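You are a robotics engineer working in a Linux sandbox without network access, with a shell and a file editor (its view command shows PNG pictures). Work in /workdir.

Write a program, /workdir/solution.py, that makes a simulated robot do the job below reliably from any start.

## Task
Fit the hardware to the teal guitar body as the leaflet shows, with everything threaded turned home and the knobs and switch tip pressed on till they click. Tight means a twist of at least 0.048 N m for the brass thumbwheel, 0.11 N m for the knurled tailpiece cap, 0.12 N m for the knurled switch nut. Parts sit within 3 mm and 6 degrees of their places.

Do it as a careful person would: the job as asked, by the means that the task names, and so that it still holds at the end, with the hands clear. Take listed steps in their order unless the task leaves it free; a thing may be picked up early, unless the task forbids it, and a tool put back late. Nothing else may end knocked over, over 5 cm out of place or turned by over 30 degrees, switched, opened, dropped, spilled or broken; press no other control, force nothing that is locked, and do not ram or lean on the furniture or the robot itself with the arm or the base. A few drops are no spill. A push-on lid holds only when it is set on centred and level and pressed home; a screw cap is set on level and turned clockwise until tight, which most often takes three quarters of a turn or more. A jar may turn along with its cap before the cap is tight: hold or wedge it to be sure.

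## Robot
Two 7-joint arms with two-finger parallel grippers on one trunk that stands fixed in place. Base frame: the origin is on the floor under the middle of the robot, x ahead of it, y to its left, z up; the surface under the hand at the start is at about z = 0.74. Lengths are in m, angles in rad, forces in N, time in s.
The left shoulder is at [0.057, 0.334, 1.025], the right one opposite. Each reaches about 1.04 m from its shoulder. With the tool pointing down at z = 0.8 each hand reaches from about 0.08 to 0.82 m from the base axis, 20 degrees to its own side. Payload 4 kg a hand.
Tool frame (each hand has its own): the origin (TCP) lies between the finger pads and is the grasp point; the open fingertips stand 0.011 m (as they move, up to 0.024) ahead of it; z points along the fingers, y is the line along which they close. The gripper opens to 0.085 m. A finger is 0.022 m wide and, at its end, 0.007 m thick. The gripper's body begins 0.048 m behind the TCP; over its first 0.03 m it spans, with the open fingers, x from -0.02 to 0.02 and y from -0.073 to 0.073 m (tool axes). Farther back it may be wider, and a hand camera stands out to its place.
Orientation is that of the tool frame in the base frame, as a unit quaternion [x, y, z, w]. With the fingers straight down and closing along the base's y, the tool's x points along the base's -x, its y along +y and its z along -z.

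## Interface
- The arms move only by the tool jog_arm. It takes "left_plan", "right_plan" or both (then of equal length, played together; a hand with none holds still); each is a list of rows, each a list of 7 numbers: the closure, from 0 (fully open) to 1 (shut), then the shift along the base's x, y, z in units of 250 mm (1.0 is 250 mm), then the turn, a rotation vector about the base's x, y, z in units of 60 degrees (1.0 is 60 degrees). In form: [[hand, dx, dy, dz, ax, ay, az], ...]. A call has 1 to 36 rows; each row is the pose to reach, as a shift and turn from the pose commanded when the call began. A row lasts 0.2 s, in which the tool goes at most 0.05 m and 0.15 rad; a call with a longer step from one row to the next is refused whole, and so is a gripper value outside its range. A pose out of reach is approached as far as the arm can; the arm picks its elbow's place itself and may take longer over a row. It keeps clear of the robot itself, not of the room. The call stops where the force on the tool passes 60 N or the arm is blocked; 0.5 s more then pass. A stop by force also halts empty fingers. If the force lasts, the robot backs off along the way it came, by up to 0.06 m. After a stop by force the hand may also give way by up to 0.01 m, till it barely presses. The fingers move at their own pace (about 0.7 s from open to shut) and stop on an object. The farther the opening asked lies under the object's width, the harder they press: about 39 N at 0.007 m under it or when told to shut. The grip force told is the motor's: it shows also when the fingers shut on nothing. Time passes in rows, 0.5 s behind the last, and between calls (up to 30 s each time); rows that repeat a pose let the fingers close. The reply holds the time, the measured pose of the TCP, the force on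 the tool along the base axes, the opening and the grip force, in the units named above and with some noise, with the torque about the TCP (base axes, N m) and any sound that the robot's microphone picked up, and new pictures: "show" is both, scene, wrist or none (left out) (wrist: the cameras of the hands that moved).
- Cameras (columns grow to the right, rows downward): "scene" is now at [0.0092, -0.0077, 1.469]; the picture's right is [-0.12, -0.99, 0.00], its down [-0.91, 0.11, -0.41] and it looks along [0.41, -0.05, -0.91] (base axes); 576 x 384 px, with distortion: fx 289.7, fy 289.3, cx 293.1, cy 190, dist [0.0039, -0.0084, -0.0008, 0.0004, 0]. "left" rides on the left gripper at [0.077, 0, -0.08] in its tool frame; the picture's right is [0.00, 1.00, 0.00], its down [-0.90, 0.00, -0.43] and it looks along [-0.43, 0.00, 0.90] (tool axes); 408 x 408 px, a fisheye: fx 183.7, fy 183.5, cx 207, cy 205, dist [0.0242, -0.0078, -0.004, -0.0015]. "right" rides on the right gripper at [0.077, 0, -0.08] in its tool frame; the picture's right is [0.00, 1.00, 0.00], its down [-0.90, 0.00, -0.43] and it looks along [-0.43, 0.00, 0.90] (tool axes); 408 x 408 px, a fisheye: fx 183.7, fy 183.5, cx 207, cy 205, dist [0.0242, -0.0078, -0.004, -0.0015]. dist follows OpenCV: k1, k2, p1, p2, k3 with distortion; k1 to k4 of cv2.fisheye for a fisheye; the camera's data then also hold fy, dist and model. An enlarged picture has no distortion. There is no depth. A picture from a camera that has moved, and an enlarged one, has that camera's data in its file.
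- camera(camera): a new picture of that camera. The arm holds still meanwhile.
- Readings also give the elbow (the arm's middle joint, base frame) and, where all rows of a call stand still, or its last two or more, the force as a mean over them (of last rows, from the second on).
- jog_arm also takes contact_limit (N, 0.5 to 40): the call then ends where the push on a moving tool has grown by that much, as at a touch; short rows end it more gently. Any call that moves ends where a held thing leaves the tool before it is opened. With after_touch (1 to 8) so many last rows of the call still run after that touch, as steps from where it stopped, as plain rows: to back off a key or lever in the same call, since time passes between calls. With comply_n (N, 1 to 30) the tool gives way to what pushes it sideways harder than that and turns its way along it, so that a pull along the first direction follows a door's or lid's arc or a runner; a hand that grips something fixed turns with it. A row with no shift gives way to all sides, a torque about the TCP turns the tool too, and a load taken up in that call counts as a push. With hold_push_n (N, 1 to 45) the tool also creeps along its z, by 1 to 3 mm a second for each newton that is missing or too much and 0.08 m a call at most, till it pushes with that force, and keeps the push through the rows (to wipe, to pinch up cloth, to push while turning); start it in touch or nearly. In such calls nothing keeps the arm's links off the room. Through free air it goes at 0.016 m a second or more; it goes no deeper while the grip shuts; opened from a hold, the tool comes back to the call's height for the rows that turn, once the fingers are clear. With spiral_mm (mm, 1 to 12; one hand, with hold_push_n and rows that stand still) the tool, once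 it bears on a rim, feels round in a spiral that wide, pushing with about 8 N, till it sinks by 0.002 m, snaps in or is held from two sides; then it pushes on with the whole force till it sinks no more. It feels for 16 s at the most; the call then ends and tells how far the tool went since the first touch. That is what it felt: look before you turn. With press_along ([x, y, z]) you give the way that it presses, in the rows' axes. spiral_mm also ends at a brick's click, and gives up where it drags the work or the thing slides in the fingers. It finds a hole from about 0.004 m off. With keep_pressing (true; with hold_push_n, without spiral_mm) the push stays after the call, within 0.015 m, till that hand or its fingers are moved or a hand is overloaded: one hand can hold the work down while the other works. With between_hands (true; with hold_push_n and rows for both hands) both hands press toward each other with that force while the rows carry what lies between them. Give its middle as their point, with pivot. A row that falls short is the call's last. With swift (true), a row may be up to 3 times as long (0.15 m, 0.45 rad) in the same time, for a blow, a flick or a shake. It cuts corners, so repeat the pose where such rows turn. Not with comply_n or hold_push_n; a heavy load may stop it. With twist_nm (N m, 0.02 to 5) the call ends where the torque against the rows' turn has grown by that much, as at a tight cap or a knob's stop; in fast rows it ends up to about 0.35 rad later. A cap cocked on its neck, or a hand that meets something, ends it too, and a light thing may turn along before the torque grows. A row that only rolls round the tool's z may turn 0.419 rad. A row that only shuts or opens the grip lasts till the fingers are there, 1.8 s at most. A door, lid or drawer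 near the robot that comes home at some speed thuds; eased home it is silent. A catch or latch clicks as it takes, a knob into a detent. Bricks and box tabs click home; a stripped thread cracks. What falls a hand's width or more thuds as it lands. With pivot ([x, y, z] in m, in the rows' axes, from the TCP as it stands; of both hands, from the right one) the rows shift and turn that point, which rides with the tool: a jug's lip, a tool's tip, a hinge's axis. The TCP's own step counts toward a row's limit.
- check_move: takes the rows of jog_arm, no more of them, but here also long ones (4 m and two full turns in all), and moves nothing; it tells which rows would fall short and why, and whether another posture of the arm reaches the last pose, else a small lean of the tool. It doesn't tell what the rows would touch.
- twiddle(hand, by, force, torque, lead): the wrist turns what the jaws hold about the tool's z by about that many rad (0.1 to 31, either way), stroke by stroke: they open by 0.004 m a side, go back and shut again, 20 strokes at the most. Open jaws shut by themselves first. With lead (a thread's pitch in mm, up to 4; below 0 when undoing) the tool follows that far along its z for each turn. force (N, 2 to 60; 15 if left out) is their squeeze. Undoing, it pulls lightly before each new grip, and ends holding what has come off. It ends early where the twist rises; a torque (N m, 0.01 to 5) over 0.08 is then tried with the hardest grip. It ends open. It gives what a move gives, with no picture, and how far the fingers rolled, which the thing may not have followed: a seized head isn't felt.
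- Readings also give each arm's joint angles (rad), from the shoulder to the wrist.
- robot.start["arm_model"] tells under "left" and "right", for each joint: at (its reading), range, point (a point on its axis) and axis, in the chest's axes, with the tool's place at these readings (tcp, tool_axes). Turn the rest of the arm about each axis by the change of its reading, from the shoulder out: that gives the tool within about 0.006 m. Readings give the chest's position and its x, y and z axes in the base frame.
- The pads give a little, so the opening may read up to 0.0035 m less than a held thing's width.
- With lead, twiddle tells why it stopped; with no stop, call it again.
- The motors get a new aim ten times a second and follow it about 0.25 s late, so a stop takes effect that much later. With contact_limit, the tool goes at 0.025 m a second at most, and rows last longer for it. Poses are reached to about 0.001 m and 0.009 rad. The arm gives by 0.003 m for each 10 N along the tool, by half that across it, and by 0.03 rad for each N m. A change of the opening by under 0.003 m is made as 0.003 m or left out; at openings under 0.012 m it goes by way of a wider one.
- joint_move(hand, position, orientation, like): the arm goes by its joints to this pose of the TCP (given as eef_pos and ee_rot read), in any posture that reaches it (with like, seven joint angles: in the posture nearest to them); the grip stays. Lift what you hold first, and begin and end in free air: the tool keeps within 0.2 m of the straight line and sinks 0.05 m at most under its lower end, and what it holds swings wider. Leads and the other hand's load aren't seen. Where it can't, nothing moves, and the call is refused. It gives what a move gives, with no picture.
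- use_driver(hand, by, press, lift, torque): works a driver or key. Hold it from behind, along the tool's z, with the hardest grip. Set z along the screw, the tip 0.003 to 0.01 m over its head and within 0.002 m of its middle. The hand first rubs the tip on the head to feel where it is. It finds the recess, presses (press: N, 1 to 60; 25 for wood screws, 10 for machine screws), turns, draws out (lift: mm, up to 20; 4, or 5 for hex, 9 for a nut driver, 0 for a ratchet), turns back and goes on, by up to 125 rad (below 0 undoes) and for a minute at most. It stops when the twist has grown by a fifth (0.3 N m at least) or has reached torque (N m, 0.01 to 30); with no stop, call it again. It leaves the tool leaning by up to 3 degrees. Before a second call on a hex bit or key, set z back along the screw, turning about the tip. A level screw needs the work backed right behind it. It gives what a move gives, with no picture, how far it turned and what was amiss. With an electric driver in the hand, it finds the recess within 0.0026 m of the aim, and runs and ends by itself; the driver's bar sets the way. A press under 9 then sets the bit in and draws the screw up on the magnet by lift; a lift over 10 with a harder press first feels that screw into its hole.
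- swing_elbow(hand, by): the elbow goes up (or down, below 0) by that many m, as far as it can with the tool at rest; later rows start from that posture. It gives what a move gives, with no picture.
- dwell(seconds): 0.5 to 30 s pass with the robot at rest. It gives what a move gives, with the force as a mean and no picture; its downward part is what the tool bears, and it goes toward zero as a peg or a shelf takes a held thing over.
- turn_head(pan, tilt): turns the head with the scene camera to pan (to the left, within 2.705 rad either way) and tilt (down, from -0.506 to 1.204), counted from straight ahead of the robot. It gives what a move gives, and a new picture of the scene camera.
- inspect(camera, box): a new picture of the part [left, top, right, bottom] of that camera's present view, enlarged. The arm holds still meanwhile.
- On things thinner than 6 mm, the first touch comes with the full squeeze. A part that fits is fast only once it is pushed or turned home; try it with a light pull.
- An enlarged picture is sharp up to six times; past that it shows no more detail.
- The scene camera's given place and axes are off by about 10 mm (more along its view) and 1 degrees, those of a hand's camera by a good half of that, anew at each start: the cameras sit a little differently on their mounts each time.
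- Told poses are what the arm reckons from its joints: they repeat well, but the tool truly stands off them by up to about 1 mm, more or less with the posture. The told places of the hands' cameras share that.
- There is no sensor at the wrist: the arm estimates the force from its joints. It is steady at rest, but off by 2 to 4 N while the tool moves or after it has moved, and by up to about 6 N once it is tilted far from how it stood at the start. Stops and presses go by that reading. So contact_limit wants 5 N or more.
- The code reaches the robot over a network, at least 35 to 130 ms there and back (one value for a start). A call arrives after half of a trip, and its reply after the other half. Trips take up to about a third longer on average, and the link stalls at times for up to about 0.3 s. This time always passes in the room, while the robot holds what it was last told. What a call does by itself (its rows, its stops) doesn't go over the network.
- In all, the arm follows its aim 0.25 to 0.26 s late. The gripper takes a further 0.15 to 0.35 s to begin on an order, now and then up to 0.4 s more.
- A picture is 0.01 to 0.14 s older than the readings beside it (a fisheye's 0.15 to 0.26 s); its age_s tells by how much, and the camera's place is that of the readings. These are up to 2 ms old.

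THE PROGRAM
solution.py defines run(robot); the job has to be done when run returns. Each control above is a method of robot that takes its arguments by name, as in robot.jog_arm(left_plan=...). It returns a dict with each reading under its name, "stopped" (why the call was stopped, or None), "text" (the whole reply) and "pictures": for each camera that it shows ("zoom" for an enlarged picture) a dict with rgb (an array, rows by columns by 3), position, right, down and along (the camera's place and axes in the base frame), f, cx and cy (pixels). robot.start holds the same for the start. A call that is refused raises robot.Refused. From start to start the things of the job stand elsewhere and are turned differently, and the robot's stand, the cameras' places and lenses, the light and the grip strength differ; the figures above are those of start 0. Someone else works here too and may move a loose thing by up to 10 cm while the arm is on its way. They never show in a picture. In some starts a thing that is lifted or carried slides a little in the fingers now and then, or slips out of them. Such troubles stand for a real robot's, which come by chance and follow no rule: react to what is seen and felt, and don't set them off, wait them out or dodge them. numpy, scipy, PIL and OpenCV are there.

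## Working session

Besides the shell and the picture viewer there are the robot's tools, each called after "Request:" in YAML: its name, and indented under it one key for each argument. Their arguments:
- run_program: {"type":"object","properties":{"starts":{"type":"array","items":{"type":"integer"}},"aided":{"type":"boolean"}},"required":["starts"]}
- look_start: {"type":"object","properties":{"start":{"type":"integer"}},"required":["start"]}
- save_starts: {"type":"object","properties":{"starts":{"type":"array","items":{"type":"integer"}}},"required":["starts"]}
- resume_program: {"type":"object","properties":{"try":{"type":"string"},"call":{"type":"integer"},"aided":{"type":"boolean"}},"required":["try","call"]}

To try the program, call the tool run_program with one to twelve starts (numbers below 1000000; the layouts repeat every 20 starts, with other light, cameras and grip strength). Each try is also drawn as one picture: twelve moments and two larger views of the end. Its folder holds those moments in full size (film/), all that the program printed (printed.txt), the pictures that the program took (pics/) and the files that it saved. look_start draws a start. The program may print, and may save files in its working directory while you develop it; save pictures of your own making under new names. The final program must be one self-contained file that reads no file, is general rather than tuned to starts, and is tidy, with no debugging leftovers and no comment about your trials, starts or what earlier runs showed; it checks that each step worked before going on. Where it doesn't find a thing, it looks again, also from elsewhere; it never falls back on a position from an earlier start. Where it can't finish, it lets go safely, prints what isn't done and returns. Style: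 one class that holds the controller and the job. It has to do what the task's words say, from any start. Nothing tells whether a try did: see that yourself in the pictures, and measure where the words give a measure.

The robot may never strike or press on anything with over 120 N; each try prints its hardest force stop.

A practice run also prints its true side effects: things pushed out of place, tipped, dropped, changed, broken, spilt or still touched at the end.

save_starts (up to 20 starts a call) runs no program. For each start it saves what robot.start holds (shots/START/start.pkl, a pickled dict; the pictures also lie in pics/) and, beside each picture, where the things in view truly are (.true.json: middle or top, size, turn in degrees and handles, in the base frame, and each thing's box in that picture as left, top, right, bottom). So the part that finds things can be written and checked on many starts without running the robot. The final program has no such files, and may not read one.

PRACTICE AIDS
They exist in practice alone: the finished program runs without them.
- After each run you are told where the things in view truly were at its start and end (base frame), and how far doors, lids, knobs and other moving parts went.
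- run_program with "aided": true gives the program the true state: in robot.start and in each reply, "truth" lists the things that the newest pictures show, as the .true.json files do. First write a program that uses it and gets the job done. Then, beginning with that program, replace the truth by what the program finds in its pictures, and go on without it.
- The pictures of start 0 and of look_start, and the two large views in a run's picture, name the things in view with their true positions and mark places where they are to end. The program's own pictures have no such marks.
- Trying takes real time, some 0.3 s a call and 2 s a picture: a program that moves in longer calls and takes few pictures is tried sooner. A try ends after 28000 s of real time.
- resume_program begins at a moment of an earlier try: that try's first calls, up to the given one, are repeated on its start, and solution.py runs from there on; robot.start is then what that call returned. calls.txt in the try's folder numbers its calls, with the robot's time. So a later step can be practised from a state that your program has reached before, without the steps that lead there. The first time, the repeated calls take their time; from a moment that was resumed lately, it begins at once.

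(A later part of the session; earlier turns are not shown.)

```bash
cd /workdir && cat src/motion.py
```

```text
# ---------------------------------------------------------------- the arms and their holds

HANDS = ("left", "right")
SIDE = {"left": 1, "right": -1}
SHOULDER = {"left": np.array([57.0, 334.0, 1025.0]), "right": np.array([57.0, -334.0, 1025.0])}
UPPER_ARM, FOREARM, WRIST = 421.0, 314.0, 309.0
DOWN = spin(x=math.pi)
FULL_OPEN = 85.0
LEAST_BITE = 3.9
NUDGE = 20.0
EASY_POSTURE = [0.0, 0.35, 0.0, 1.6, 0.0, 1.25, 0.0]
CAMERA_MOUNT = shift(77, 0, -80) @ spin(y=-0.4451) @ spin(z=math.pi / 2)


def told_pose(readings, hand):
    return pose(1000 * np.array(readings[hand + "_eef_pos"]), Rotation.from_quat(readings[hand + "_ee_rot"]).as_rotvec())


def upright(p, yaw=0.0, lean=0.0):
    """The tool pointing down at p, its camera toward `yaw`; a lean above 0 brings the camera lower."""
    return placed(spin(z=yaw) @ spin(y=lean) @ DOWN, p)


def split_yaw(T):
    """A tool's yaw, and the turn that then tips it from straight down."""
    q = Rotation.from_matrix((T @ DOWN)[:3, :3]).as_quat()
    yaw = wrap(2 * math.atan2(q[2], q[3]))
    return yaw, turn_of(spin(z=-yaw) @ T @ DOWN)


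def easy_yaw(hand, p):
    """The yaw that leaves the wrist's last joint in the middle of its range."""
    return heading(p - SHOULDER[hand]) - 0.3 * SIDE[hand]


def to_wrist(hand, T):
    return T[:3, 3] - WRIST * T[:3, 2] - SHOULDER[hand]


def within_reach(hand, T, spare=0.0):
    """T, moved toward the shoulder or away from it till the arm is neither stretched out, folded up nor bolt upright."""
    reach = to_wrist(hand, T)
    least, most = (leg(stretch, reach[2]) for stretch in (270 + spare, 730 - spare))
    least = max(least, 63 + leg(FOREARM, leg(UPPER_ARM, 63) - reach[2]))
    return shift(*(reach[:2] * (np.clip(norm(reach[:2]), least, most) / norm(reach[:2]) - 1))) @ T


def strain(hand, T):
    """How awkward a pose of the tool is for the arm."""
    reach = to_wrist(hand, T)
    stretch = norm(reach)
    if not 275 < stretch < 726:
        return math.inf
    out = reach / stretch
    over = UP - out * out[2]
    cos = (stretch ** 2 + FOREARM ** 2 - UPPER_ARM ** 2) / (2 * stretch * FOREARM)
    forearm = (cos * out - math.sqrt(1 - cos ** 2) * over / norm(over)) @ T[:3, :3]
    bend, wound = math.acos(np.clip(forearm[2], -1, 1)), abs(wrap(heading(forearm) + 0.3 * SIDE[hand]))
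    return (0.3 * max(stretch - 700, 0) + 0.05 * max(340 - stretch, 0) + 0.3 * wound + 8 * max(wound - 2.2, 0)
            + 12 * max(0.5 - bend, bend - 1.8, 0))


def righted(kind, T, up=UP):
    """The pose of a part that looks the same upside down, taken with its top toward `up`."""
    return upended(kind, T) if kind.flips and T[:3, 2] @ up < 0 else T


def landing(kind, in_hand, width, daring=1.0):
    """How best to lean a hand that sets a part down: the way up in the tool's frame, the tilt left, and a cost."""
    axis, length = in_hand[:3, 2], in_hand[:3, 0] * (not kind.round and abs(in_hand[2, 0]) < 0.75)
    start = unit(length * length[2] - UP)
    slant = math.acos(np.clip(axis @ start, -1, 1))
    way = unit(axis - start * (axis @ start) + 1e-4 * np.cross(start, length) + (1e-6, 0, 0))
    turns = np.linspace(0, min(slant, daring * np.interp(way[0], (-0.9, -0.3, 0.3, 0.9), (0.52, 0.95, 0.95, 1.19))), 18)
    ups = np.outer(np.cos(turns), start) + np.outer(np.sin(turns), way)
    leans = np.arccos(np.clip(-ups[:, 2], -1, 1))
    corners = gripper_boxes(width + 3)[:, list(np.ndindex(2, 2, 2)), np.arange(3)].reshape(-1, 3)
    falls = np.maximum((outline_of(kind, in_hand) @ ups.T).min(axis=0) - (corners @ ups.T).min(axis=0) + 0.5, 0)
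    tilts, topples = np.degrees(slant - turns), 173 + 9 * (abs(way[1]) > 0.9) - math.degrees(math.atan2(kind.span, kind.height))
    costs = np.where(tilts <= kind.rights, 3 * tilts / kind.rights, np.where(tilts > topples, 70 - tilts / 8, 14 + np.abs(tilts - 90) / 8))
    costs += 1.5 * leans + 1.2 * falls
    best = costs.argmin()
    return Record(up=ups[best], tilt=tilts[best], fall=falls[best], cost=costs[best])


def faces_of(kind):
    """The pairs of walls that the pads can take: the turn that faces them, their span, half sizes and middle height."""
    (a, b), rise, middle = kind.half, (kind.wall[1] - kind.wall[0]) / 2, sum(kind.wall) / 2
    ends = [(spin(x=t), kind.height - 0.3, (a, b), kind.height / 2) for t in (math.pi / 2, -math.pi / 2) if rise > 2]
    if kind.round:
        return [(spin(z=t), kind.span, (0, rise), middle) for t in np.arange(24) * math.pi / 12] + ends
    faces = [(spin(z=t), kind.span, (a, rise), middle) for t in (0, math.pi)] + ends
    return faces + [(spin(z=t), 2 * a - 0.4, (b, rise), middle) for t in (math.pi / 2, -math.pi / 2) if a < 36]


def grasps_of(kind, T):
    """The ways to take a part from above, with their costs; a `direct` one lets it go straight to its place."""
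    grasps = []
    for (face, span, halves, middle), quarter, pitch in itertools.product(faces_of(kind), range(4), (0, 12, -12, 24, -24, 36, -36)):
        base, lean = shift(z=middle) @ face @ spin(y=quarter * math.pi / 2), spin(y=math.radians(pitch))
        finger = lean @ shift(z=tip_reach(span)) @ DOWN
        across, deep = halves[::-1] if quarter % 2 else halves
        rise = (T @ base @ finger)[2, :3]
        if rise[2] > -0.75 or (quarter and abs(rise[1]) > 0.5):
            continue
        direct, best = base[2, 2] > 0.9 and abs(pitch) <= 24, kind.bite if base[2, 2] > 0.9 else 8
        cost = 2 * max(-rise[0], 0) + abs(pitch) / (5 if direct else 24) + 2.5 * (span > 60)
        cost += kind.round * (12 * abs(rise[1]) + 14 * (span != kind.span))
        for along in (x for x in (0, 2, -2, 4, -4, 7, -7, 16, -16) if abs(x) <= across + 7 and (abs(x) != 2 or quarter)):
            brim = apply(base, [(np.clip(along + x, -across, across), 0, deep) for x in (-7, 7)])
            for bite in [best] + [b for b in (9, 7, 5, 4, 3, 2.2, 1.6) if b < best - 0.3]:
                hold = base @ shift(along, 0, deep - bite) @ finger
                overlap = tip_reach(span) - apply(inverse(hold), brim)[:, 2].min()
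                if overlap < LEAST_BITE:
                    break
                price = cost + abs(along) / 8 + 0.5 * max(abs(along) - across, 0) + 0.3 * (best - bite) + 8 / bite - 8 / best
                price += 1.5 * max(5 - overlap, 0) + (0 if direct else 10 + landing(kind, inverse(hold), span).cost)
                grasps += [Record(tool=T @ hold, sidle=None, widths=(span + 2 * gap, span), squeeze=0, direct=direct,
                                  cost=price + more)
                           for gap, more in ((5, 0), (2.2, 1.5))]
    return grasps


def touches_of(kind, T, width):
    """The ways to set the fingertips on a part's top, with their costs."""
    points, touches = np.vstack([outline_of(kind, T), filling_of(kind, T)]), []
    frame = shift(*middle_of(kind, T)) @ spin(z=heading(T[:3, 2 if kind.round and tilt_of(T) > 0.1 else 0]))
    along, across = (np.unique(np.outer((0, near, max(far, near)), (1, -1))) for near, far in ((7, 0.6 * kind.half[0]), (4.5, kind.half[1] - 2)))
    for x, y, yaw in itertools.product(along, across, np.arange(8) * math.pi / 4):
        tool = frame @ shift(x, y) @ spin(z=yaw) @ DOWN
        beyond = (np.abs(apply(inverse(tool), points)[:, :2]) - (8, width / 2 + 6.7)).max(axis=1)
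        if (beyond < -2).sum() > 3:
            tool[2, 3] = points[beyond < 0, 2].max() + tip_reach(width)
            touches.append(Record(tool=tool, widths=(width,), cost=math.hypot(x, y) / 2.5))
    return touches


def between_pads(kind, T):
    """A part's pose in the tool's frame once the pads have squared and centred it."""
    middle, axes = middle_of(kind, T) * (1, 0, 1), T[:3, :3]
    if kind.round and abs(axes[1, 2]) < 0.8:
        turn = np.cross(axes[:, 2], axes[:, 2] * (1, 0, 1))
    else:
        face = axes[:, np.abs(axes[1]).argmax()]
        turn = np.cross(face, (0, np.sign(face[1]), 0))
    return placed(pose(turn=turn) @ T, middle) @ shift(z=-kind.height / 2)


def least_fit(part):
    """How well pictures must bear out a loose part: the less, the longer it has been sought."""
    return max(0.62 - 0.06 * part.searches, 0.45)


class Setback(Exception):
    """A step didn't come out as it should."""


class GuitarJob:
    """Drives the robot and does the job."""

    def __init__(self, robot):
        self.robot, self.state = robot, robot.start
        self.fisheye = {h: lens_of(robot.start["pictures"][h]) for h in HANDS}
        self.mount, self.correction = dict.fromkeys(HANDS, CAMERA_MOUNT), dict.fromkeys(HANDS, np.eye(4))
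        self.bias = {h: np.zeros(3) for h in HANDS}
        self.aim = {h: self.tool(h) for h in HANDS}
        self.closure, self.held = dict.fromkeys(HANDS, 0.0), dict.fromkeys(HANDS)
        self.moved_at, self.clicks, self.balks = -1.0, 0, 0
        self.working, self.cramped = set(HANDS), set()
        self.table = 740.0
        self.body, self.nudged = shift(470, 40, self.table + BODY_HEIGHT), np.zeros(3)
        self.boards, self.fixtures, self.mirages, self.dropped = {}, [], [], None
        self.seats = leaflet_steps()
        self.parts = [Record(kind=seat.kind, pose=None, last_pose=None, in_hand=None, sided=False, fit=0, misses=0, searches=0, tried=[])
                      for seat in self.seats]

    # ------------------------------------------------------------ moving

    def call(self, name, **arguments):
        try:
            return getattr(self.robot, name)(**arguments)
        except self.robot.Refused as refusal:
            raise Setback(f"the robot refused a call: {refusal}") from refusal

    def act(self, name, **arguments):
        self.state = self.call(name, **arguments)
        self.moved_at = self.state["time"]
        self.clicks += any(line.startswith("heard") and "snap" in line for line in self.state["text"].splitlines())
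        self.note_reply(name)
        return self.state["stopped"]

    def rest(self, seconds=0.5):
        self.state = self.call("dwell", seconds=seconds)

    def tool(self, hand):
        return shift(*self.bias[hand]) @ told_pose(self.state, hand)

    def width(self, hand):
        return 1000 * self.state[hand + "_width"]

    def jog(self, hand, poses, closures=None, **options):
        """Plays poses as rows, which count from the pose last aimed at. Tells why it was stopped, if it was."""
        start = self.aim[hand]
        rows = [[closure, *((T[:3, 3] - start[:3, 3]) / 250), *(turn_of(T @ inverse(start)) * 3 / math.pi)]
                for T, closure in zip(poses, closures or [self.closure[hand]] * len(poses))]
        stopped = self.act("jog_arm", **{hand + "_plan": rows}, **options)
        self.aim[hand] = self.tool(hand) if stopped else poses[-1]
        if stopped and self.held[hand] and not self.holding(hand):
            raise Setback(f"the {self.held[hand].kind.name} slipped out of the fingers")
        return stopped

    def feel(self, hand, goal, step=2.5, tries=3, limit=6.0):
        """Goes straight toward a pose, slowly, till something pushes back. Tells how far short the tool stays.

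        The force reading is rough, so a stop far short of the pose is believed only if the tool gets no farther.
        """
        start = self.aim[hand]
        way = goal[:3, 3] - start[:3, 3]
        count = min(max(math.ceil(norm(way) / step), math.ceil(norm(turn_of(goal @ inverse(start))) / 0.03), 1), 36)
        stopped = self.jog(hand, [between(start, goal, (i + 1) / count) for i in range(count)], contact_limit=limit)
        short = float((goal[:3, 3] - self.tool(hand)[:3, 3]) @ unit(way))
        if stopped and "row's line" in stopped:
            self.aim[hand] = between(goal, start, short / max(norm(way), 1e-6))
        return self.feel(hand, goal, step, tries - 1, limit) if tries > 1 and 3.5 < short < norm(way) - 1.5 else short

    def path(self, hand, goals, pace):
        """Eased rows through the goals, turning the way round that keeps the wrist off its stops."""
        here = self.aim[hand]
        yaw, tip = split_yaw(here)
        wound = easy_yaw(hand, here[:3, 3]) - SIDE[hand] * self.state[hand + "_joint angles"][6]
        knots = [np.r_[here[:3, 3], wound + wrap(yaw - wound), tip]]
        for T in goals:
            yaw, tip = split_yaw(T)
            centre = knots[-1][3] if abs(wrap(yaw - knots[-1][3])) < 0.15 else easy_yaw(hand, T[:3, 3])
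            knots.append(np.r_[T[:3, 3], centre + wrap(yaw - centre), tip])
        knots = np.array(knots)
        steps = np.diff(knots, axis=0)
        turns = np.abs(steps[:, 3]) + np.linalg.norm(steps[:, 4:], axis=1)
        marks = np.r_[0, np.cumsum(np.maximum(np.linalg.norm(steps[:, :3], axis=1) / (47 * pace), turns / 0.14) + 1e-6)]
        count = math.ceil(marks[-1] + 0.9) if marks[-1] > 0.3 else 1
        speeds = np.minimum(1, 0.55 * np.minimum(np.arange(count) + 1, count - np.arange(count)))
        along = np.cumsum(speeds) / speeds.sum() * marks[-1]
        rows = np.column_stack([np.interp(along, marks, column) for column in knots.T])
        return [placed(spin(z=row[3]) @ pose(turn=row[4:]) @ DOWN, row[:3]) for row in rows]

    def move(self, hand, *goals, pace=1.0):
        """Goes through free air."""
        poses = self.path(hand, goals, pace)
        while poses:
            count = next((i for i, T in enumerate(poses[:36]) if norm(turn_of(T @ inverse(self.aim[hand]))) > 2.8), 36)
            stopped = self.jog(hand, poses[:count])
            if stopped:
                raise Setback(f"the {hand} arm was stopped: {stopped}")
            poses = poses[count:]
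        miss = self.tool(hand) @ inverse(self.aim[hand])
        off = norm(self.tool(hand)[:3, 3] - self.aim[hand][:3, 3]) + 100 * norm(turn_of(miss))
        self.aim[hand] = between(self.aim[hand], self.tool(hand), 0.5 if off < 5 else 1)
        if off > 15:
            self.cramped.add(hand)
            raise Setback(f"the {hand} arm fell {off:.0f} mm short")

    def open_to(self, hand, width):
        """Sets the opening that the fingers take with the next move."""
        self.closure[hand] = float(np.clip(1 - width / FULL_OPEN, 0, 1))

    def grip(self, hand, width):
        self.open_to(hand, width)
        self.jog(hand, [self.aim[hand]])

    def holding(self, hand):
        part = self.held[hand]
        if part is None or self.state[hand + "_grasp_force"] < 1.2:
            return False
        return (6 if part.kind is PAD else part.span - 3) < self.width(hand) < part.span + 2.4

    # ------------------------------------------------------------ keeping clear

    def prisms(self, skip):
        """What stands on the bench: outlines, their heights, and the extra berth that each is given."""
        found = [prism(outline_of_solids(BOARD, T)) for T in self.boards.values()] + self.fixtures
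        found += [prism(outline_of_solids(CABINET, shift(*T[:3, 3]))) for hand, T in self.boards.items() if hand == "right"]
        found += [(apply(self.body, rim)[:, :2], self.body[2, 3] - depth, 3.0) for rim, depth in ((FACE, 0), (OUTLINE, POCKET_DEPTH))]
        found += [prism(outline_of_solids([s], self.body), 1.5) for s in FITTINGS]
        return found + [prism(outline_of(p.kind, p.pose)) for p in self.parts if p.pose is not None and p is not skip]

    def headroom(self, clouds, margins, skip=None):
        """For each margin, how high each cloud of points stands over whatever is on the bench within it."""
        spots = np.vstack(clouds)[:, :2]
        low, prisms, rooms = spots.min(axis=0), sorted(self.prisms(skip), key=lambda entry: entry[1]), []
        cells = [tuple(np.round(cloud[:, :2] - low).astype(int).T) for cloud in clouds]
        for margin in margins:
            relief = np.full(np.ceil(spots.max(axis=0) - low).astype(int) + 1, self.table, np.float32)
            for outline, top, berth in prisms:
                corners = [np.int32((outline - low)[:, ::-1] * 8)]
                cv2.fillPoly(relief, corners, float(top), shift=3)
                cv2.polylines(relief, corners, True, float(top), max(int(2 * (margin + berth)), 1), shift=3)
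            rooms.append([(cloud[:, 2] - relief[cell]).min() for cloud, cell in zip(clouds, cells)])
        return np.array(rooms)

    def bulk(self, hand):
        """Points on a hand and on what it holds, in the tool's frame."""
        held = self.held[hand]
        if held is None:
            return gripper_skin(FULL_OPEN * (1 - self.closure[hand]))
        return np.vstack([gripper_skin(held.span), outline_of(held.kind, held.in_hand)])

    def raised(self, hand, T, room, margin=8.0):
        """T, or as far above it as gives the hand and its load that much room below."""
        return shift(z=max(room - self.headroom([apply(T, self.bulk(hand))], [margin]).min(), 0)) @ T

    def travel(self, hand, goal):
        """Goes up, across and down to a pose, over all that stands on the way."""
        here, bulk = self.aim[hand], self.bulk(hand)
        floor = max(here[2, 3], goal[2, 3])
        ends = [placed(T, (*T[:2, 3], floor)) for T in (here, goal)]
        clouds = [apply(T, bulk[::3]) for T in ends + self.path(hand, ends, 0.4)[::2] if abs(T[2, 3] - floor) < 1]
        far = norm(goal[:2, 3] - here[:2, 3]) > 130 or norm(turn_of(goal @ inverse(here))) > 0.2
        rise = max((25 if far else 10) - self.headroom(clouds, [20 if far else 6]).min(), 0)
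        self.move(hand, *(within_reach(hand, shift(z=rise) @ T) for T in ends), goal)
        self.lift_elbow(hand)

    def carry(self, hand, goal):
        """Takes a held part to a pose, slowly and low over whatever it passes, so that it can't fall far."""
        here, bulk = self.aim[hand], self.bulk(hand)
        poses = [here] + [within_reach(hand, T, 3) for T in self.path(hand, [goal], 0.25)]
        spots = np.array([T[:3, 3] for T in poses])
        room = 13 + self.held[hand].kind.half[0] / 6
        needs = spots[:, 2] + room - self.headroom([apply(T, bulk) for T in poses], [14])[0]
        along = np.cumsum(np.r_[0, np.linalg.norm(np.diff(spots[:, :2], axis=0), axis=1) + 3])
        heights = (needs - 0.8 * np.abs(along - along[:, None])).max(axis=1)
        self.move(hand, *(within_reach(hand, placed(T, (*T[:2, 3], z))) for T, z in zip(poses, heights)), goal, pace=0.5)
        self.lift_elbow(hand)

    def lift_elbow(self, hand):
        """Brings an elbow that has sagged back up, away from what stands on the bench."""
        reach = to_wrist(hand, self.tool(hand))
        out, along = unit(reach), (norm(reach) ** 2 + UPPER_ARM ** 2 - FOREARM ** 2) / (2 * norm(reach))
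        sag = SHOULDER[hand][2] + along * out[2] + leg(UPPER_ARM, along) * norm(out[:2]) - 1000 * self.state[hand + "_elbow"][2]
        if sag > 45:
            self.act("swing_elbow", hand=hand, by=min(sag - 15, 200) / 1000)
            self.note("elbow lifted", sag, self.state[hand + "_joint angles"], self.tool(hand)[:3, 3] - self.aim[hand][:3, 3])
            self.aim[hand] = self.tool(hand)

    def back_off(self, hand, distance=25.0):
        """Draws the hand back and up, keeping the pads in their planes, even if it has to be started twice."""
        goal = within_reach(hand, self.aim[hand] @ shift(distance * self.aim[hand][2, 0], 0, -distance))
        if self.jog(hand, self.path(hand, [goal], 0.25)):
            self.move(hand, goal, pace=0.25)

    def choose(self, hand, options, skip=None, sweep=((0, 0, 0),)):
        """The cheapest of some poses of the tool in which the hand fits among the things, all along a `sweep` of shifts."""
        for option in options:
            option.cost += strain(hand, option.tool)
        options, best = sorted(options, key=lambda option: option.cost), Record(cost=math.inf)
        skins = {widths: np.vstack([gripper_skin(w) for w in widths]) for widths in {option.widths for option in options}}
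        while options and options[0].cost < best.cost:
            some, options = options[:80], options[80:]
            clouds = [np.vstack([apply(shift(*by) @ option.tool, skins[option.widths]) for by in sweep]) for option in some]
            rooms = self.headroom(clouds, (0.5, 1.5, 3, 6), skip)
            cramp = np.array([[6], [3], [1], [0]]) + np.where(rooms > -1.2, 3 * np.maximum(-rooms, 0), np.inf)
            for option, cost in zip(some, cramp.min(axis=0)):
                option.cost += cost
            best = min([best] + some, key=lambda option: option.cost)
        return best if best.cost < math.inf else None

    def park(self, hand):
        self.travel(hand, upright((420, self.body[1, 3] * 0.5 + SIDE[hand] * 440, self.table + 280)))
        self.working.discard(hand)

    def unwind(self, hand):
        """If an arm has got into an odd posture, takes it into an easy one."""
        angles = self.state[hand + "_joint angles"]
        if hand in self.cramped or abs(angles[0]) > 1.9 or angles[1] < -0.3 or angles[5] < 0:
            spot = np.array([450, self.body[1, 3] * 0.5 + SIDE[hand] * 250, self.table + 300])
            high = within_reach(hand, upright((*self.aim[hand][:2, 3], spot[2]), split_yaw(self.aim[hand])[0]), 20)
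            self.jog(hand, self.path(hand, [shift(z=40) @ self.aim[hand], high], 0.6))
            self.cramped.discard(hand)
            if self.tool(hand)[2, 3] > self.table + 200:
                orientation = Rotation.from_matrix(upright(spot, easy_yaw(hand, spot))[:3, :3]).as_quat()
                self.act("joint_move", hand=hand, position=(spot / 1000).tolist(), orientation=orientation.tolist(), like=EASY_POSTURE)
                self.note("unwound", angles, self.state[hand + "_joint angles"])
            self.aim[hand] = self.tool(hand)

    def take_turn(self, hand):
        """Gets the other hand out of the way."""
        for other in self.working - {hand}:
            self.unwind(other)
            self.park(other)
        self.working.add(hand)
        self.unwind(hand)
```

```bash
cd /workdir && cat src/see.py
```

```text
    # ------------------------------------------------------------ looking

    def camera(self, hand):
        return self.tool(hand) @ CAMERA_MOUNT @ inverse(self.correction[hand])

    def look(self, hand, points=None, margin=8.0):
        """A picture from a hand's camera at rest, enlarged to the points if any are given."""
        if self.state["time"] - self.moved_at < 0.4:
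            self.rest()
        if points is None:
            picture = self.call("camera", camera=hand)["pictures"][hand]
        else:
            seen, size = apply(inverse(self.camera(hand)), np.atleast_2d(points)), np.array(self.fisheye[hand].size)
            pixels = np.clip(project(self.fisheye[hand], seen), 0, size)
            pad = margin * self.fisheye[hand].fx / np.linalg.norm(seen, axis=1).min()
            half = np.clip(np.ptp(pixels, axis=0).max() / 2 + pad, 34, 140)
            middle = np.clip((pixels.min(axis=0) + pixels.max(axis=0)) / 2, half, size - half)
            box = [int(round(v)) for v in (*(middle - half), *(middle + half))]
            picture = self.call("inspect", camera=hand, box=box)["pictures"]["zoom"]
        image, grain = prepare(picture["rgb"])
        tool = camera_pose(picture) @ inverse(self.mount[hand])
        told, change = tool @ CAMERA_MOUNT, tool[:3, 3] - self.tool(hand)[:3, 3]
        self.bias[hand] += change
        self.aim[hand] = shift(*change) @ self.aim[hand]
        return Record(stop=self.moved_at, told=told, tool=tool, camera=told @ inverse(self.correction[hand]), body=self.body,
                      known=None, width=self.width(hand), lens=lens_of(picture), rgb=picture["rgb"], image=image, grain=grain)

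    def station(self, hand, eye, yaw=0.0, lean=0.0):
        """Takes a hand's camera to `eye`, or as near as there is reach and room."""
        T = upright((0, 0, 0), yaw, lean)
        T = within_reach(hand, placed(T, np.array(eye, float) - apply(T, CAMERA_MOUNT[:3, 3])), 30)
        self.travel(hand, within_reach(hand, self.raised(hand, T, 15), 10))

    def views_round(self, hand, points, yaw, margin=8.0):
        """Enlarged views of some points from two places, the tool pointing down with that yaw."""
        middle, views = (points.min(axis=0) + points.max(axis=0)) / 2, []
        for offset in ((-28, 50, 190), (12, -50, 190)):
            self.station(hand, middle + apply(spin(z=yaw), offset), yaw)
            views.append(self.look(hand, points, margin))
        return views

    def glimpse_body(self, view):
        """Lays the body's outline over what is teal in a wide picture: its pose and how well it fits."""
        cell, camera = 4.0, view.camera
        x, y = np.meshgrid(np.arange(100, 1000, cell), np.arange(-600, 600, cell), indexing="ij")
        pixels = project(view.lens, apply(inverse(camera), np.dstack([x, y, np.full(x.shape, self.table + 38)])))
        r, g, b = (sample(view.image, pixels) + 3).transpose(2, 0, 1)
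        teal = np.clip((g / r - 1.15) / 0.25, 0, 1) * (b < 1.2 * g) * in_frame(view.lens, pixels)
        best = 0.0, None
        for yaw in np.radians(np.arange(0, 360, 3)):
            corners = apply(spin(z=yaw), OUTLINE)[:, 1::-1] / cell + 65
            shape = cv2.fillPoly(np.zeros((131, 131), np.float32), [np.int32(corners * 16)], 1.0, shift=4)
            template = (2 * shape - cv2.dilate(shape, np.ones((11, 11), np.uint8))) / shape.sum()
            match = cv2.filter2D(teal.astype(np.float32), -1, template, borderType=cv2.BORDER_CONSTANT)
            i = np.unravel_index(match.argmax(), match.shape)
            if match[i] > best[0]:
                best = match[i], shift(x[i], y[i], self.table + BODY_HEIGHT) @ spin(z=yaw)
        return best

    def find_body(self, hand):
        for eye in ((480, 40, 1150), (420, 200, 1180), (420, -120, 1180), (620, 40, 1180)):
            self.station(hand, eye)
            share, T = self.glimpse_body(self.look(hand))
            if share > 0.55:
                return self.move_body(T)
        raise Setback("the guitar body wasn't found")

    def find_mount(self, hand):
        """Finds where the robot tells the camera to be on the hand. Half a turn from the start, the readings' offset cancels."""
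        start, offsets = self.robot.start, []
        self.station(hand, apply(self.body, (55, -60, 230)), split_yaw(told_pose(start, hand))[0] + math.pi)
        self.rest(1.0)
        for readings, pictures in ((start, start), (self.state, self.call("camera", camera=hand))):
            usual = camera_pose(pictures["pictures"][hand]) @ inverse(CAMERA_MOUNT)
            offsets.append(-apply(inverse(usual), told_pose(readings, hand)[:3, 3]))
        self.mount[hand] = shift(*np.mean(offsets, axis=0)) @ CAMERA_MOUNT
        self.note("mount", offsets)

    def calibrate(self, hand):
        """Finds how the camera truly sits on the hand, from its own fingers and from the body's fittings."""
        fingers, views = [], []
        stops = (((55, -60, 230), 0.0, 85), ((110, 110, 290), 0.0, 50), ((-20, 50, 200), -0.9 * SIDE[hand], 16))
        for i, (eye, yaw, width) in enumerate(stops):
            self.open_to(hand, width)
            self.station(hand, apply(self.body, eye), yaw)
            self.rest(1.0)
            points, tangents = finger_edges(self.width(hand))
            view = self.look(hand, apply(self.tool(hand), points), 12)
            fingers.append(Record(view=view, points=points, tangents=tangents, chain=["camera", inverse(CAMERA_MOUNT)]))
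            for x, y, half in ((0, -105, 72), (-40, 5, 72), (-45, 122, 82)):
                views.append((self.look(hand, apply(self.body, (x, y, 0)), half), f"stop {i}"))
        priors = {"camera": (np.eye(4), [8] * 3 + [0.012] * 3)}
        found = {"camera": best_move(fingers, {"camera": np.eye(4)}, "camera", [np.eye(4)], lattice(15, 15, 18, 1.5), 1.0)}
        found = adjust(fingers, found, priors, (2, 1.5, 1, 0.7, 0.5))
        self.correction[hand] = found["camera"]

        def sightings():
            for view, _ in views:
                view.camera = view.told @ inverse(found["camera"])
            seen = [sight(view, BODY, found["body"], step=2.0) for view, _ in views]
            for s, (view, stop) in zip(seen, views):
                s.chain = ["camera", inverse(view.told), stop, "body"]
            return seen

        found.update({stop: np.eye(4) for _, stop in views}, body=self.body)
        turns = [spin(z=a) for a in np.radians(np.arange(-4.5, 4.6, 1.5))]
        found["body"] = best_move(sightings(), found, "body", turns, lattice(15, 15, 6, 3.0), 2.0)
        priors["body"] = (found["body"], [5, 5, 5, 1e-4, 1e-4, 0.05])
        found = adjust(fingers + sightings(), found, priors, (5, 4, 3, 2, 2, 1.5))
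        priors.update({stop: (np.eye(4), [0.1] * 3 + [1e-6] * 3) for _, stop in views})
        seen = sightings()
        found = adjust(fingers + seen, found, priors, (1.5, 1, 0.7, 0.5, 0.5))
        self.note("calibrated", hand, twist_of(found["camera"]) * [1, 1, 1, 200, 200, 200], twist_of(found["body"]), support(fingers, found), support(seen, found), [found[f"stop {i}"][:3, 3] for i in range(3)])
        if min(support(fingers, found), support(seen, found)) < 0.35:
            raise Setback(f"the {hand} camera couldn't be calibrated")
        self.correction[hand], self.body = found["camera"], found["body"]
        self.table = self.body[2, 3] - BODY_HEIGHT

    def move_body(self, T):
        """Takes a new pose for the body, and for all that is fitted to it."""
        for seat in self.seats:
            if seat.part:
                seat.part.pose = T @ inverse(self.body) @ seat.part.pose
        self.body = T

    def fitted(self, skip=None):
        return [(seat.kind.solids, seat.part.pose) for seat in self.seats if seat.part and seat is not skip]

    def fit_body(self, views, spot, radius, search, others=()):
        """The body's pose as the things round one spot on it give it, and how well the views bear it out."""
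        centre = self.body @ shift(*spot[:2])
        things = [(BODY, self.body)] + (self.fitted() if radius > 100 else [])

        def sightings(at):
            moved = at @ inverse(centre)
            covers = [(solids, moved @ T) for solids, T in self.fitted()]
            seen = []
            for view, (solids, T) in itertools.product(views, things):
                s = sight(view, solids, moved @ T, ("body", inverse(centre) @ T), 1.0 + radius // 100,
                          [*others, *covers] if solids is BODY else [*others, (BODY, moved @ self.body)])
                near = np.linalg.norm(apply(inverse(centre) @ T, s.points)[:, :2], axis=1) < radius
                s.points, s.tangents = s.points[near], s.tangents[near]
                seen.append(s)
            return seen

        seen, coarse = sightings(centre), search > 8
        turns = [spin(z=a) for a in np.radians(np.arange(-4.5, 4.6, 1.5) if coarse else [0])]
        start = best_move(seen, {"body": centre}, "body", turns, lattice(search, search, 0, 2 if coarse else 0.5), 1.5 if coarse else 0.3)
        priors = {"body": (start, [3, 3, 0.7, 1e-5, 1e-5, 0.03 if coarse else 0.003])}
        found = adjust(seen, {"body": start}, priors, (3, 2, 1.5) if coarse else (1.5, 1))
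        seen = sightings(found["body"])
        found = adjust(seen, found, priors, (1, 0.7, 0.5))
        return found["body"] @ inverse(centre) @ self.body, support(seen, found)

    def refind_body(self, hand):
        self.find_body(hand)
        views = []
        for eye in ((55, -60, 290), (20, 90, 290)):
            self.station(hand, apply(self.body, eye))
            views += [self.look(hand, apply(self.body, (-30, y, 0)), 105) for y in (-70, 100)]
        body, fit = self.fit_body(views, np.zeros(2), 250, 16)
        self.note("body refound", twist_of(body), fit)
        self.show("body", views, [(BODY, body)])
        if fit < 0.3:
            raise Setback("the guitar body wasn't made out")
        self.move_body(body)

    def survey(self, hand, low, high, height=370.0):
        """Enlarged pictures of a rectangle of the bench from three places above it."""
        counts = np.ceil((high - low) / 175 - 0.05).astype(int)
        size, views = (high - low) / counts, []
        for offset in ((0.055, -0.26), (0.055, 0.26), (-0.16, 0)):
            self.station(hand, (*((low + high) / 2 + height * np.array(offset)), self.table + height))
            for cell in np.ndindex(*counts):
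                corners = [(*(low + size * np.add(cell, c)), self.table + 12) for c in np.ndindex(2, 2)]
                views.append(self.look(hand, corners, 3))
        return views

    def side_of(self, hand):
        """The stretch of bench beside the body that holds a hand's parts."""
        near, far = (200, 510) if hand == "left" else (-545, -215)
        return self.body[:2, 3] + (-200, near), self.body[:2, 3] + (315, far)

    def floors(self, spot=None):
        over_body = spot is not None and beyond_rim(self.body, spot) < 130
        return [self.table, self.table + BOARD_HEIGHT] + [self.body[2, 3]] * over_body

    def possible(self, kind, T):
        """Whether a part could be there: borne by something, in nothing else, and not taken for one there before."""
        filling, middle = filling_of(kind, T), middle_of(kind, T)
        taken = inside(BODY, apply(inverse(self.body), filling), 0.5) * 2.5 + (filling[:, 2] < self.table - 2)
        for board in self.boards.values():
            taken += inside(BOARD, apply(inverse(board), filling), -2)
        for part in self.parts:
            if part.pose is not None:
                taken += inside(part.kind.solids, apply(inverse(part.pose), filling), 0.5)
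        errors = sum(mirage.kind is kind and norm(middle - mirage.spot) < mirage.reach for mirage in self.mirages)
        return taken.mean() < 0.25 and errors < 2 and self.headroom([outline_of(kind, T)], [3]).min() < 11

    def as_it_fell(self, part, T):
        """Which way up a part is that looks the same either way, judging by the way in which it has toppled."""
        if part.sided:
            axis = part.last_pose[:3, 2]
            return righted(part.kind, T, axis - 0.05 * UP * (axis @ (middle_of(part.kind, T) - middle_of(part.kind, part.last_pose))))
        return righted(part.kind, T, UP + 0.3 * unit(T[:3, 3] - self.boards[part.kind.hand][:3, 3]))

    def seek(self, chart, views, parts, floors, effort=0, least=0.38):
        """Gives those parts their poses that a survey shows."""
        for found in find_parts(chart, views, [part.kind for part in parts], floors, self.possible, effort, least):
            part = next(part for part in parts if part.kind is found.kind and part.pose is None)
            part.pose = self.as_it_fell(part, found.pose)
            self.note("found", part.kind.name, middle_of(part.kind, part.pose), "tilt", math.degrees(tilt_of(part.pose)), "fit", found.support, "effort", effort)

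    def take_stock(self, hand):
        """Finds the board, the parts and the rag on one side."""
        low, high = self.side_of(hand)
        self.open_to(hand, FULL_OPEN)
        views = self.survey(hand, low, high)
        chart = chart_of(views, low - 15, high + 15, self.table + 14)
        board, fit = find_board(chart, views, self.table)
        if fit < 0.3:
            raise Setback(f"the {hand} board wasn't found")
        self.boards[hand] = placed(board, (*board[:2, 3], self.table))
        self.fixtures += find_rag(views, low, high + (150, 0), self.table)
        self.seek(chart, views, [part for part in self.parts if part.kind.hand == hand and part.pose is None], self.floors())
        self.show("stock", views, [(p.kind.solids, p.pose) for p in self.parts if p.pose is not None and p.kind.hand == hand])

    def rule_out_known(self, views, part):
        things = [(BOARD, T) for T in self.boards.values()]
        things += [(other.kind.solids, other.pose) for other in self.parts if other.pose is not None and other is not part]
        for view in views:
            mark_known(view, things)

    def recognise(self, part, views):
        """Brings a loose part's pose up to date from close views. Tells whether they show it."""
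        kind, floors = part.kind, floors_for(part.kind, self.floors(part.pose[:3, 3]))
        self.rule_out_known(views, part)
        centre = shift(*middle_of(kind, part.pose))
        link = inverse(centre) @ part.pose
        seen = [sight(view, kind.solids, part.pose, ("thing", link), 2.0) for view in views]
        turns = [spin(z=a) for a in np.radians(np.arange(-12, 13, 3) if tilt_of(link) > 0.3 or not kind.round else [0])]
        moved = best_move(seen, {"thing": centre}, "thing", turns, lattice(9, 9, 2, 1.0), 0.8) @ link
        near = [z for z in floors if abs(z - outline_of(kind, part.pose)[:, 2].min()) < 12] or floors
        others = [(p.kind.solids, p.pose) for p in self.parts if p is not part and p.pose is not None
                  and norm(p.pose[:3, 3] - centre[:3, 3]) < kind.half[0] + p.kind.half[0] + 5]
        pose, fit = max((settle(kind, T, views, near, others) for T in (part.pose, moved)), key=lambda found: found[1])
        pose, fit = rock(kind, pose, fit, views, others)
        self.note("examined", kind.name, middle_of(kind, pose), middle_of(kind, pose) - centre[:3, 3], "tilt", math.degrees(tilt_of(pose)), "fit", fit, "colour", off_colour(kind, colour_of(kind, pose, views)))
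        self.show("examine", views, [(kind.solids, pose)])
        part.fit = fit - 0.25 * off_colour(kind, colour_of(kind, pose, views))
        if part.fit < least_fit(part):
            self.mirages.append(Record(kind=kind, spot=centre[:3, 3], reach=5, fit=part.fit))
        part.pose = None if part.fit < least_fit(part) else self.as_it_fell(part, pose)
        return part.pose is not None

    def search(self, hand, part):
        """Looks for a part round where it was last seen, then farther, then all over; less fussily each time."""
        centre, height, plain = self.body[:2, 3], 370 - 30 * (part.misses % 3), ((1, 0),)
        areas = [(*self.side_of(hand), height, plain), (centre + (-200, -20), centre + (230, 230), height, plain),
                 (centre + (-200, -230), centre + (230, 20), height, plain)]
        if part.last_pose is not None:
            spot = middle_of(part.kind, part.last_pose)[:2]
            areas = [(spot - r, spot + r, h, ((1, 0), (2, 0), (1, 0.15))) for r, h in ((85, 270), (170, 340))] + areas
        self.open_to(hand, FULL_OPEN)
        for low, high, height, passes in areas:
            views = self.survey(hand, low, high, height)
            self.rule_out_known(views, part)
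            chart = chart_of(views, low - 15, high + 15, self.table + 14)
            for effort, slack in passes:
                self.seek(chart, views, [part], self.floors((low + high) / 2), effort, 1.4 * least_fit(part) - 0.24 - slack)
                if part.pose is not None:
                    self.show("search", views, [(part.kind.solids, part.pose)])
                    yaw = easy_yaw(hand, part.pose[:3, 3]) + 0.8 * math.sin(2 * len(self.mirages))
                    if self.recognise(part, self.views_round(hand, outline_of(part.kind, part.pose), yaw, 12)):
                        return
            self.show("search", views, [])
        self.dropped = part
        part.misses += 1
        part.searches += 1
        self.mirages = [mirage for mirage in self.mirages if mirage.fit < least_fit(part) and part.searches < 4]
        self.refind_body(hand)
        raise Setback(f"the {part.kind.name} wasn't found")
```

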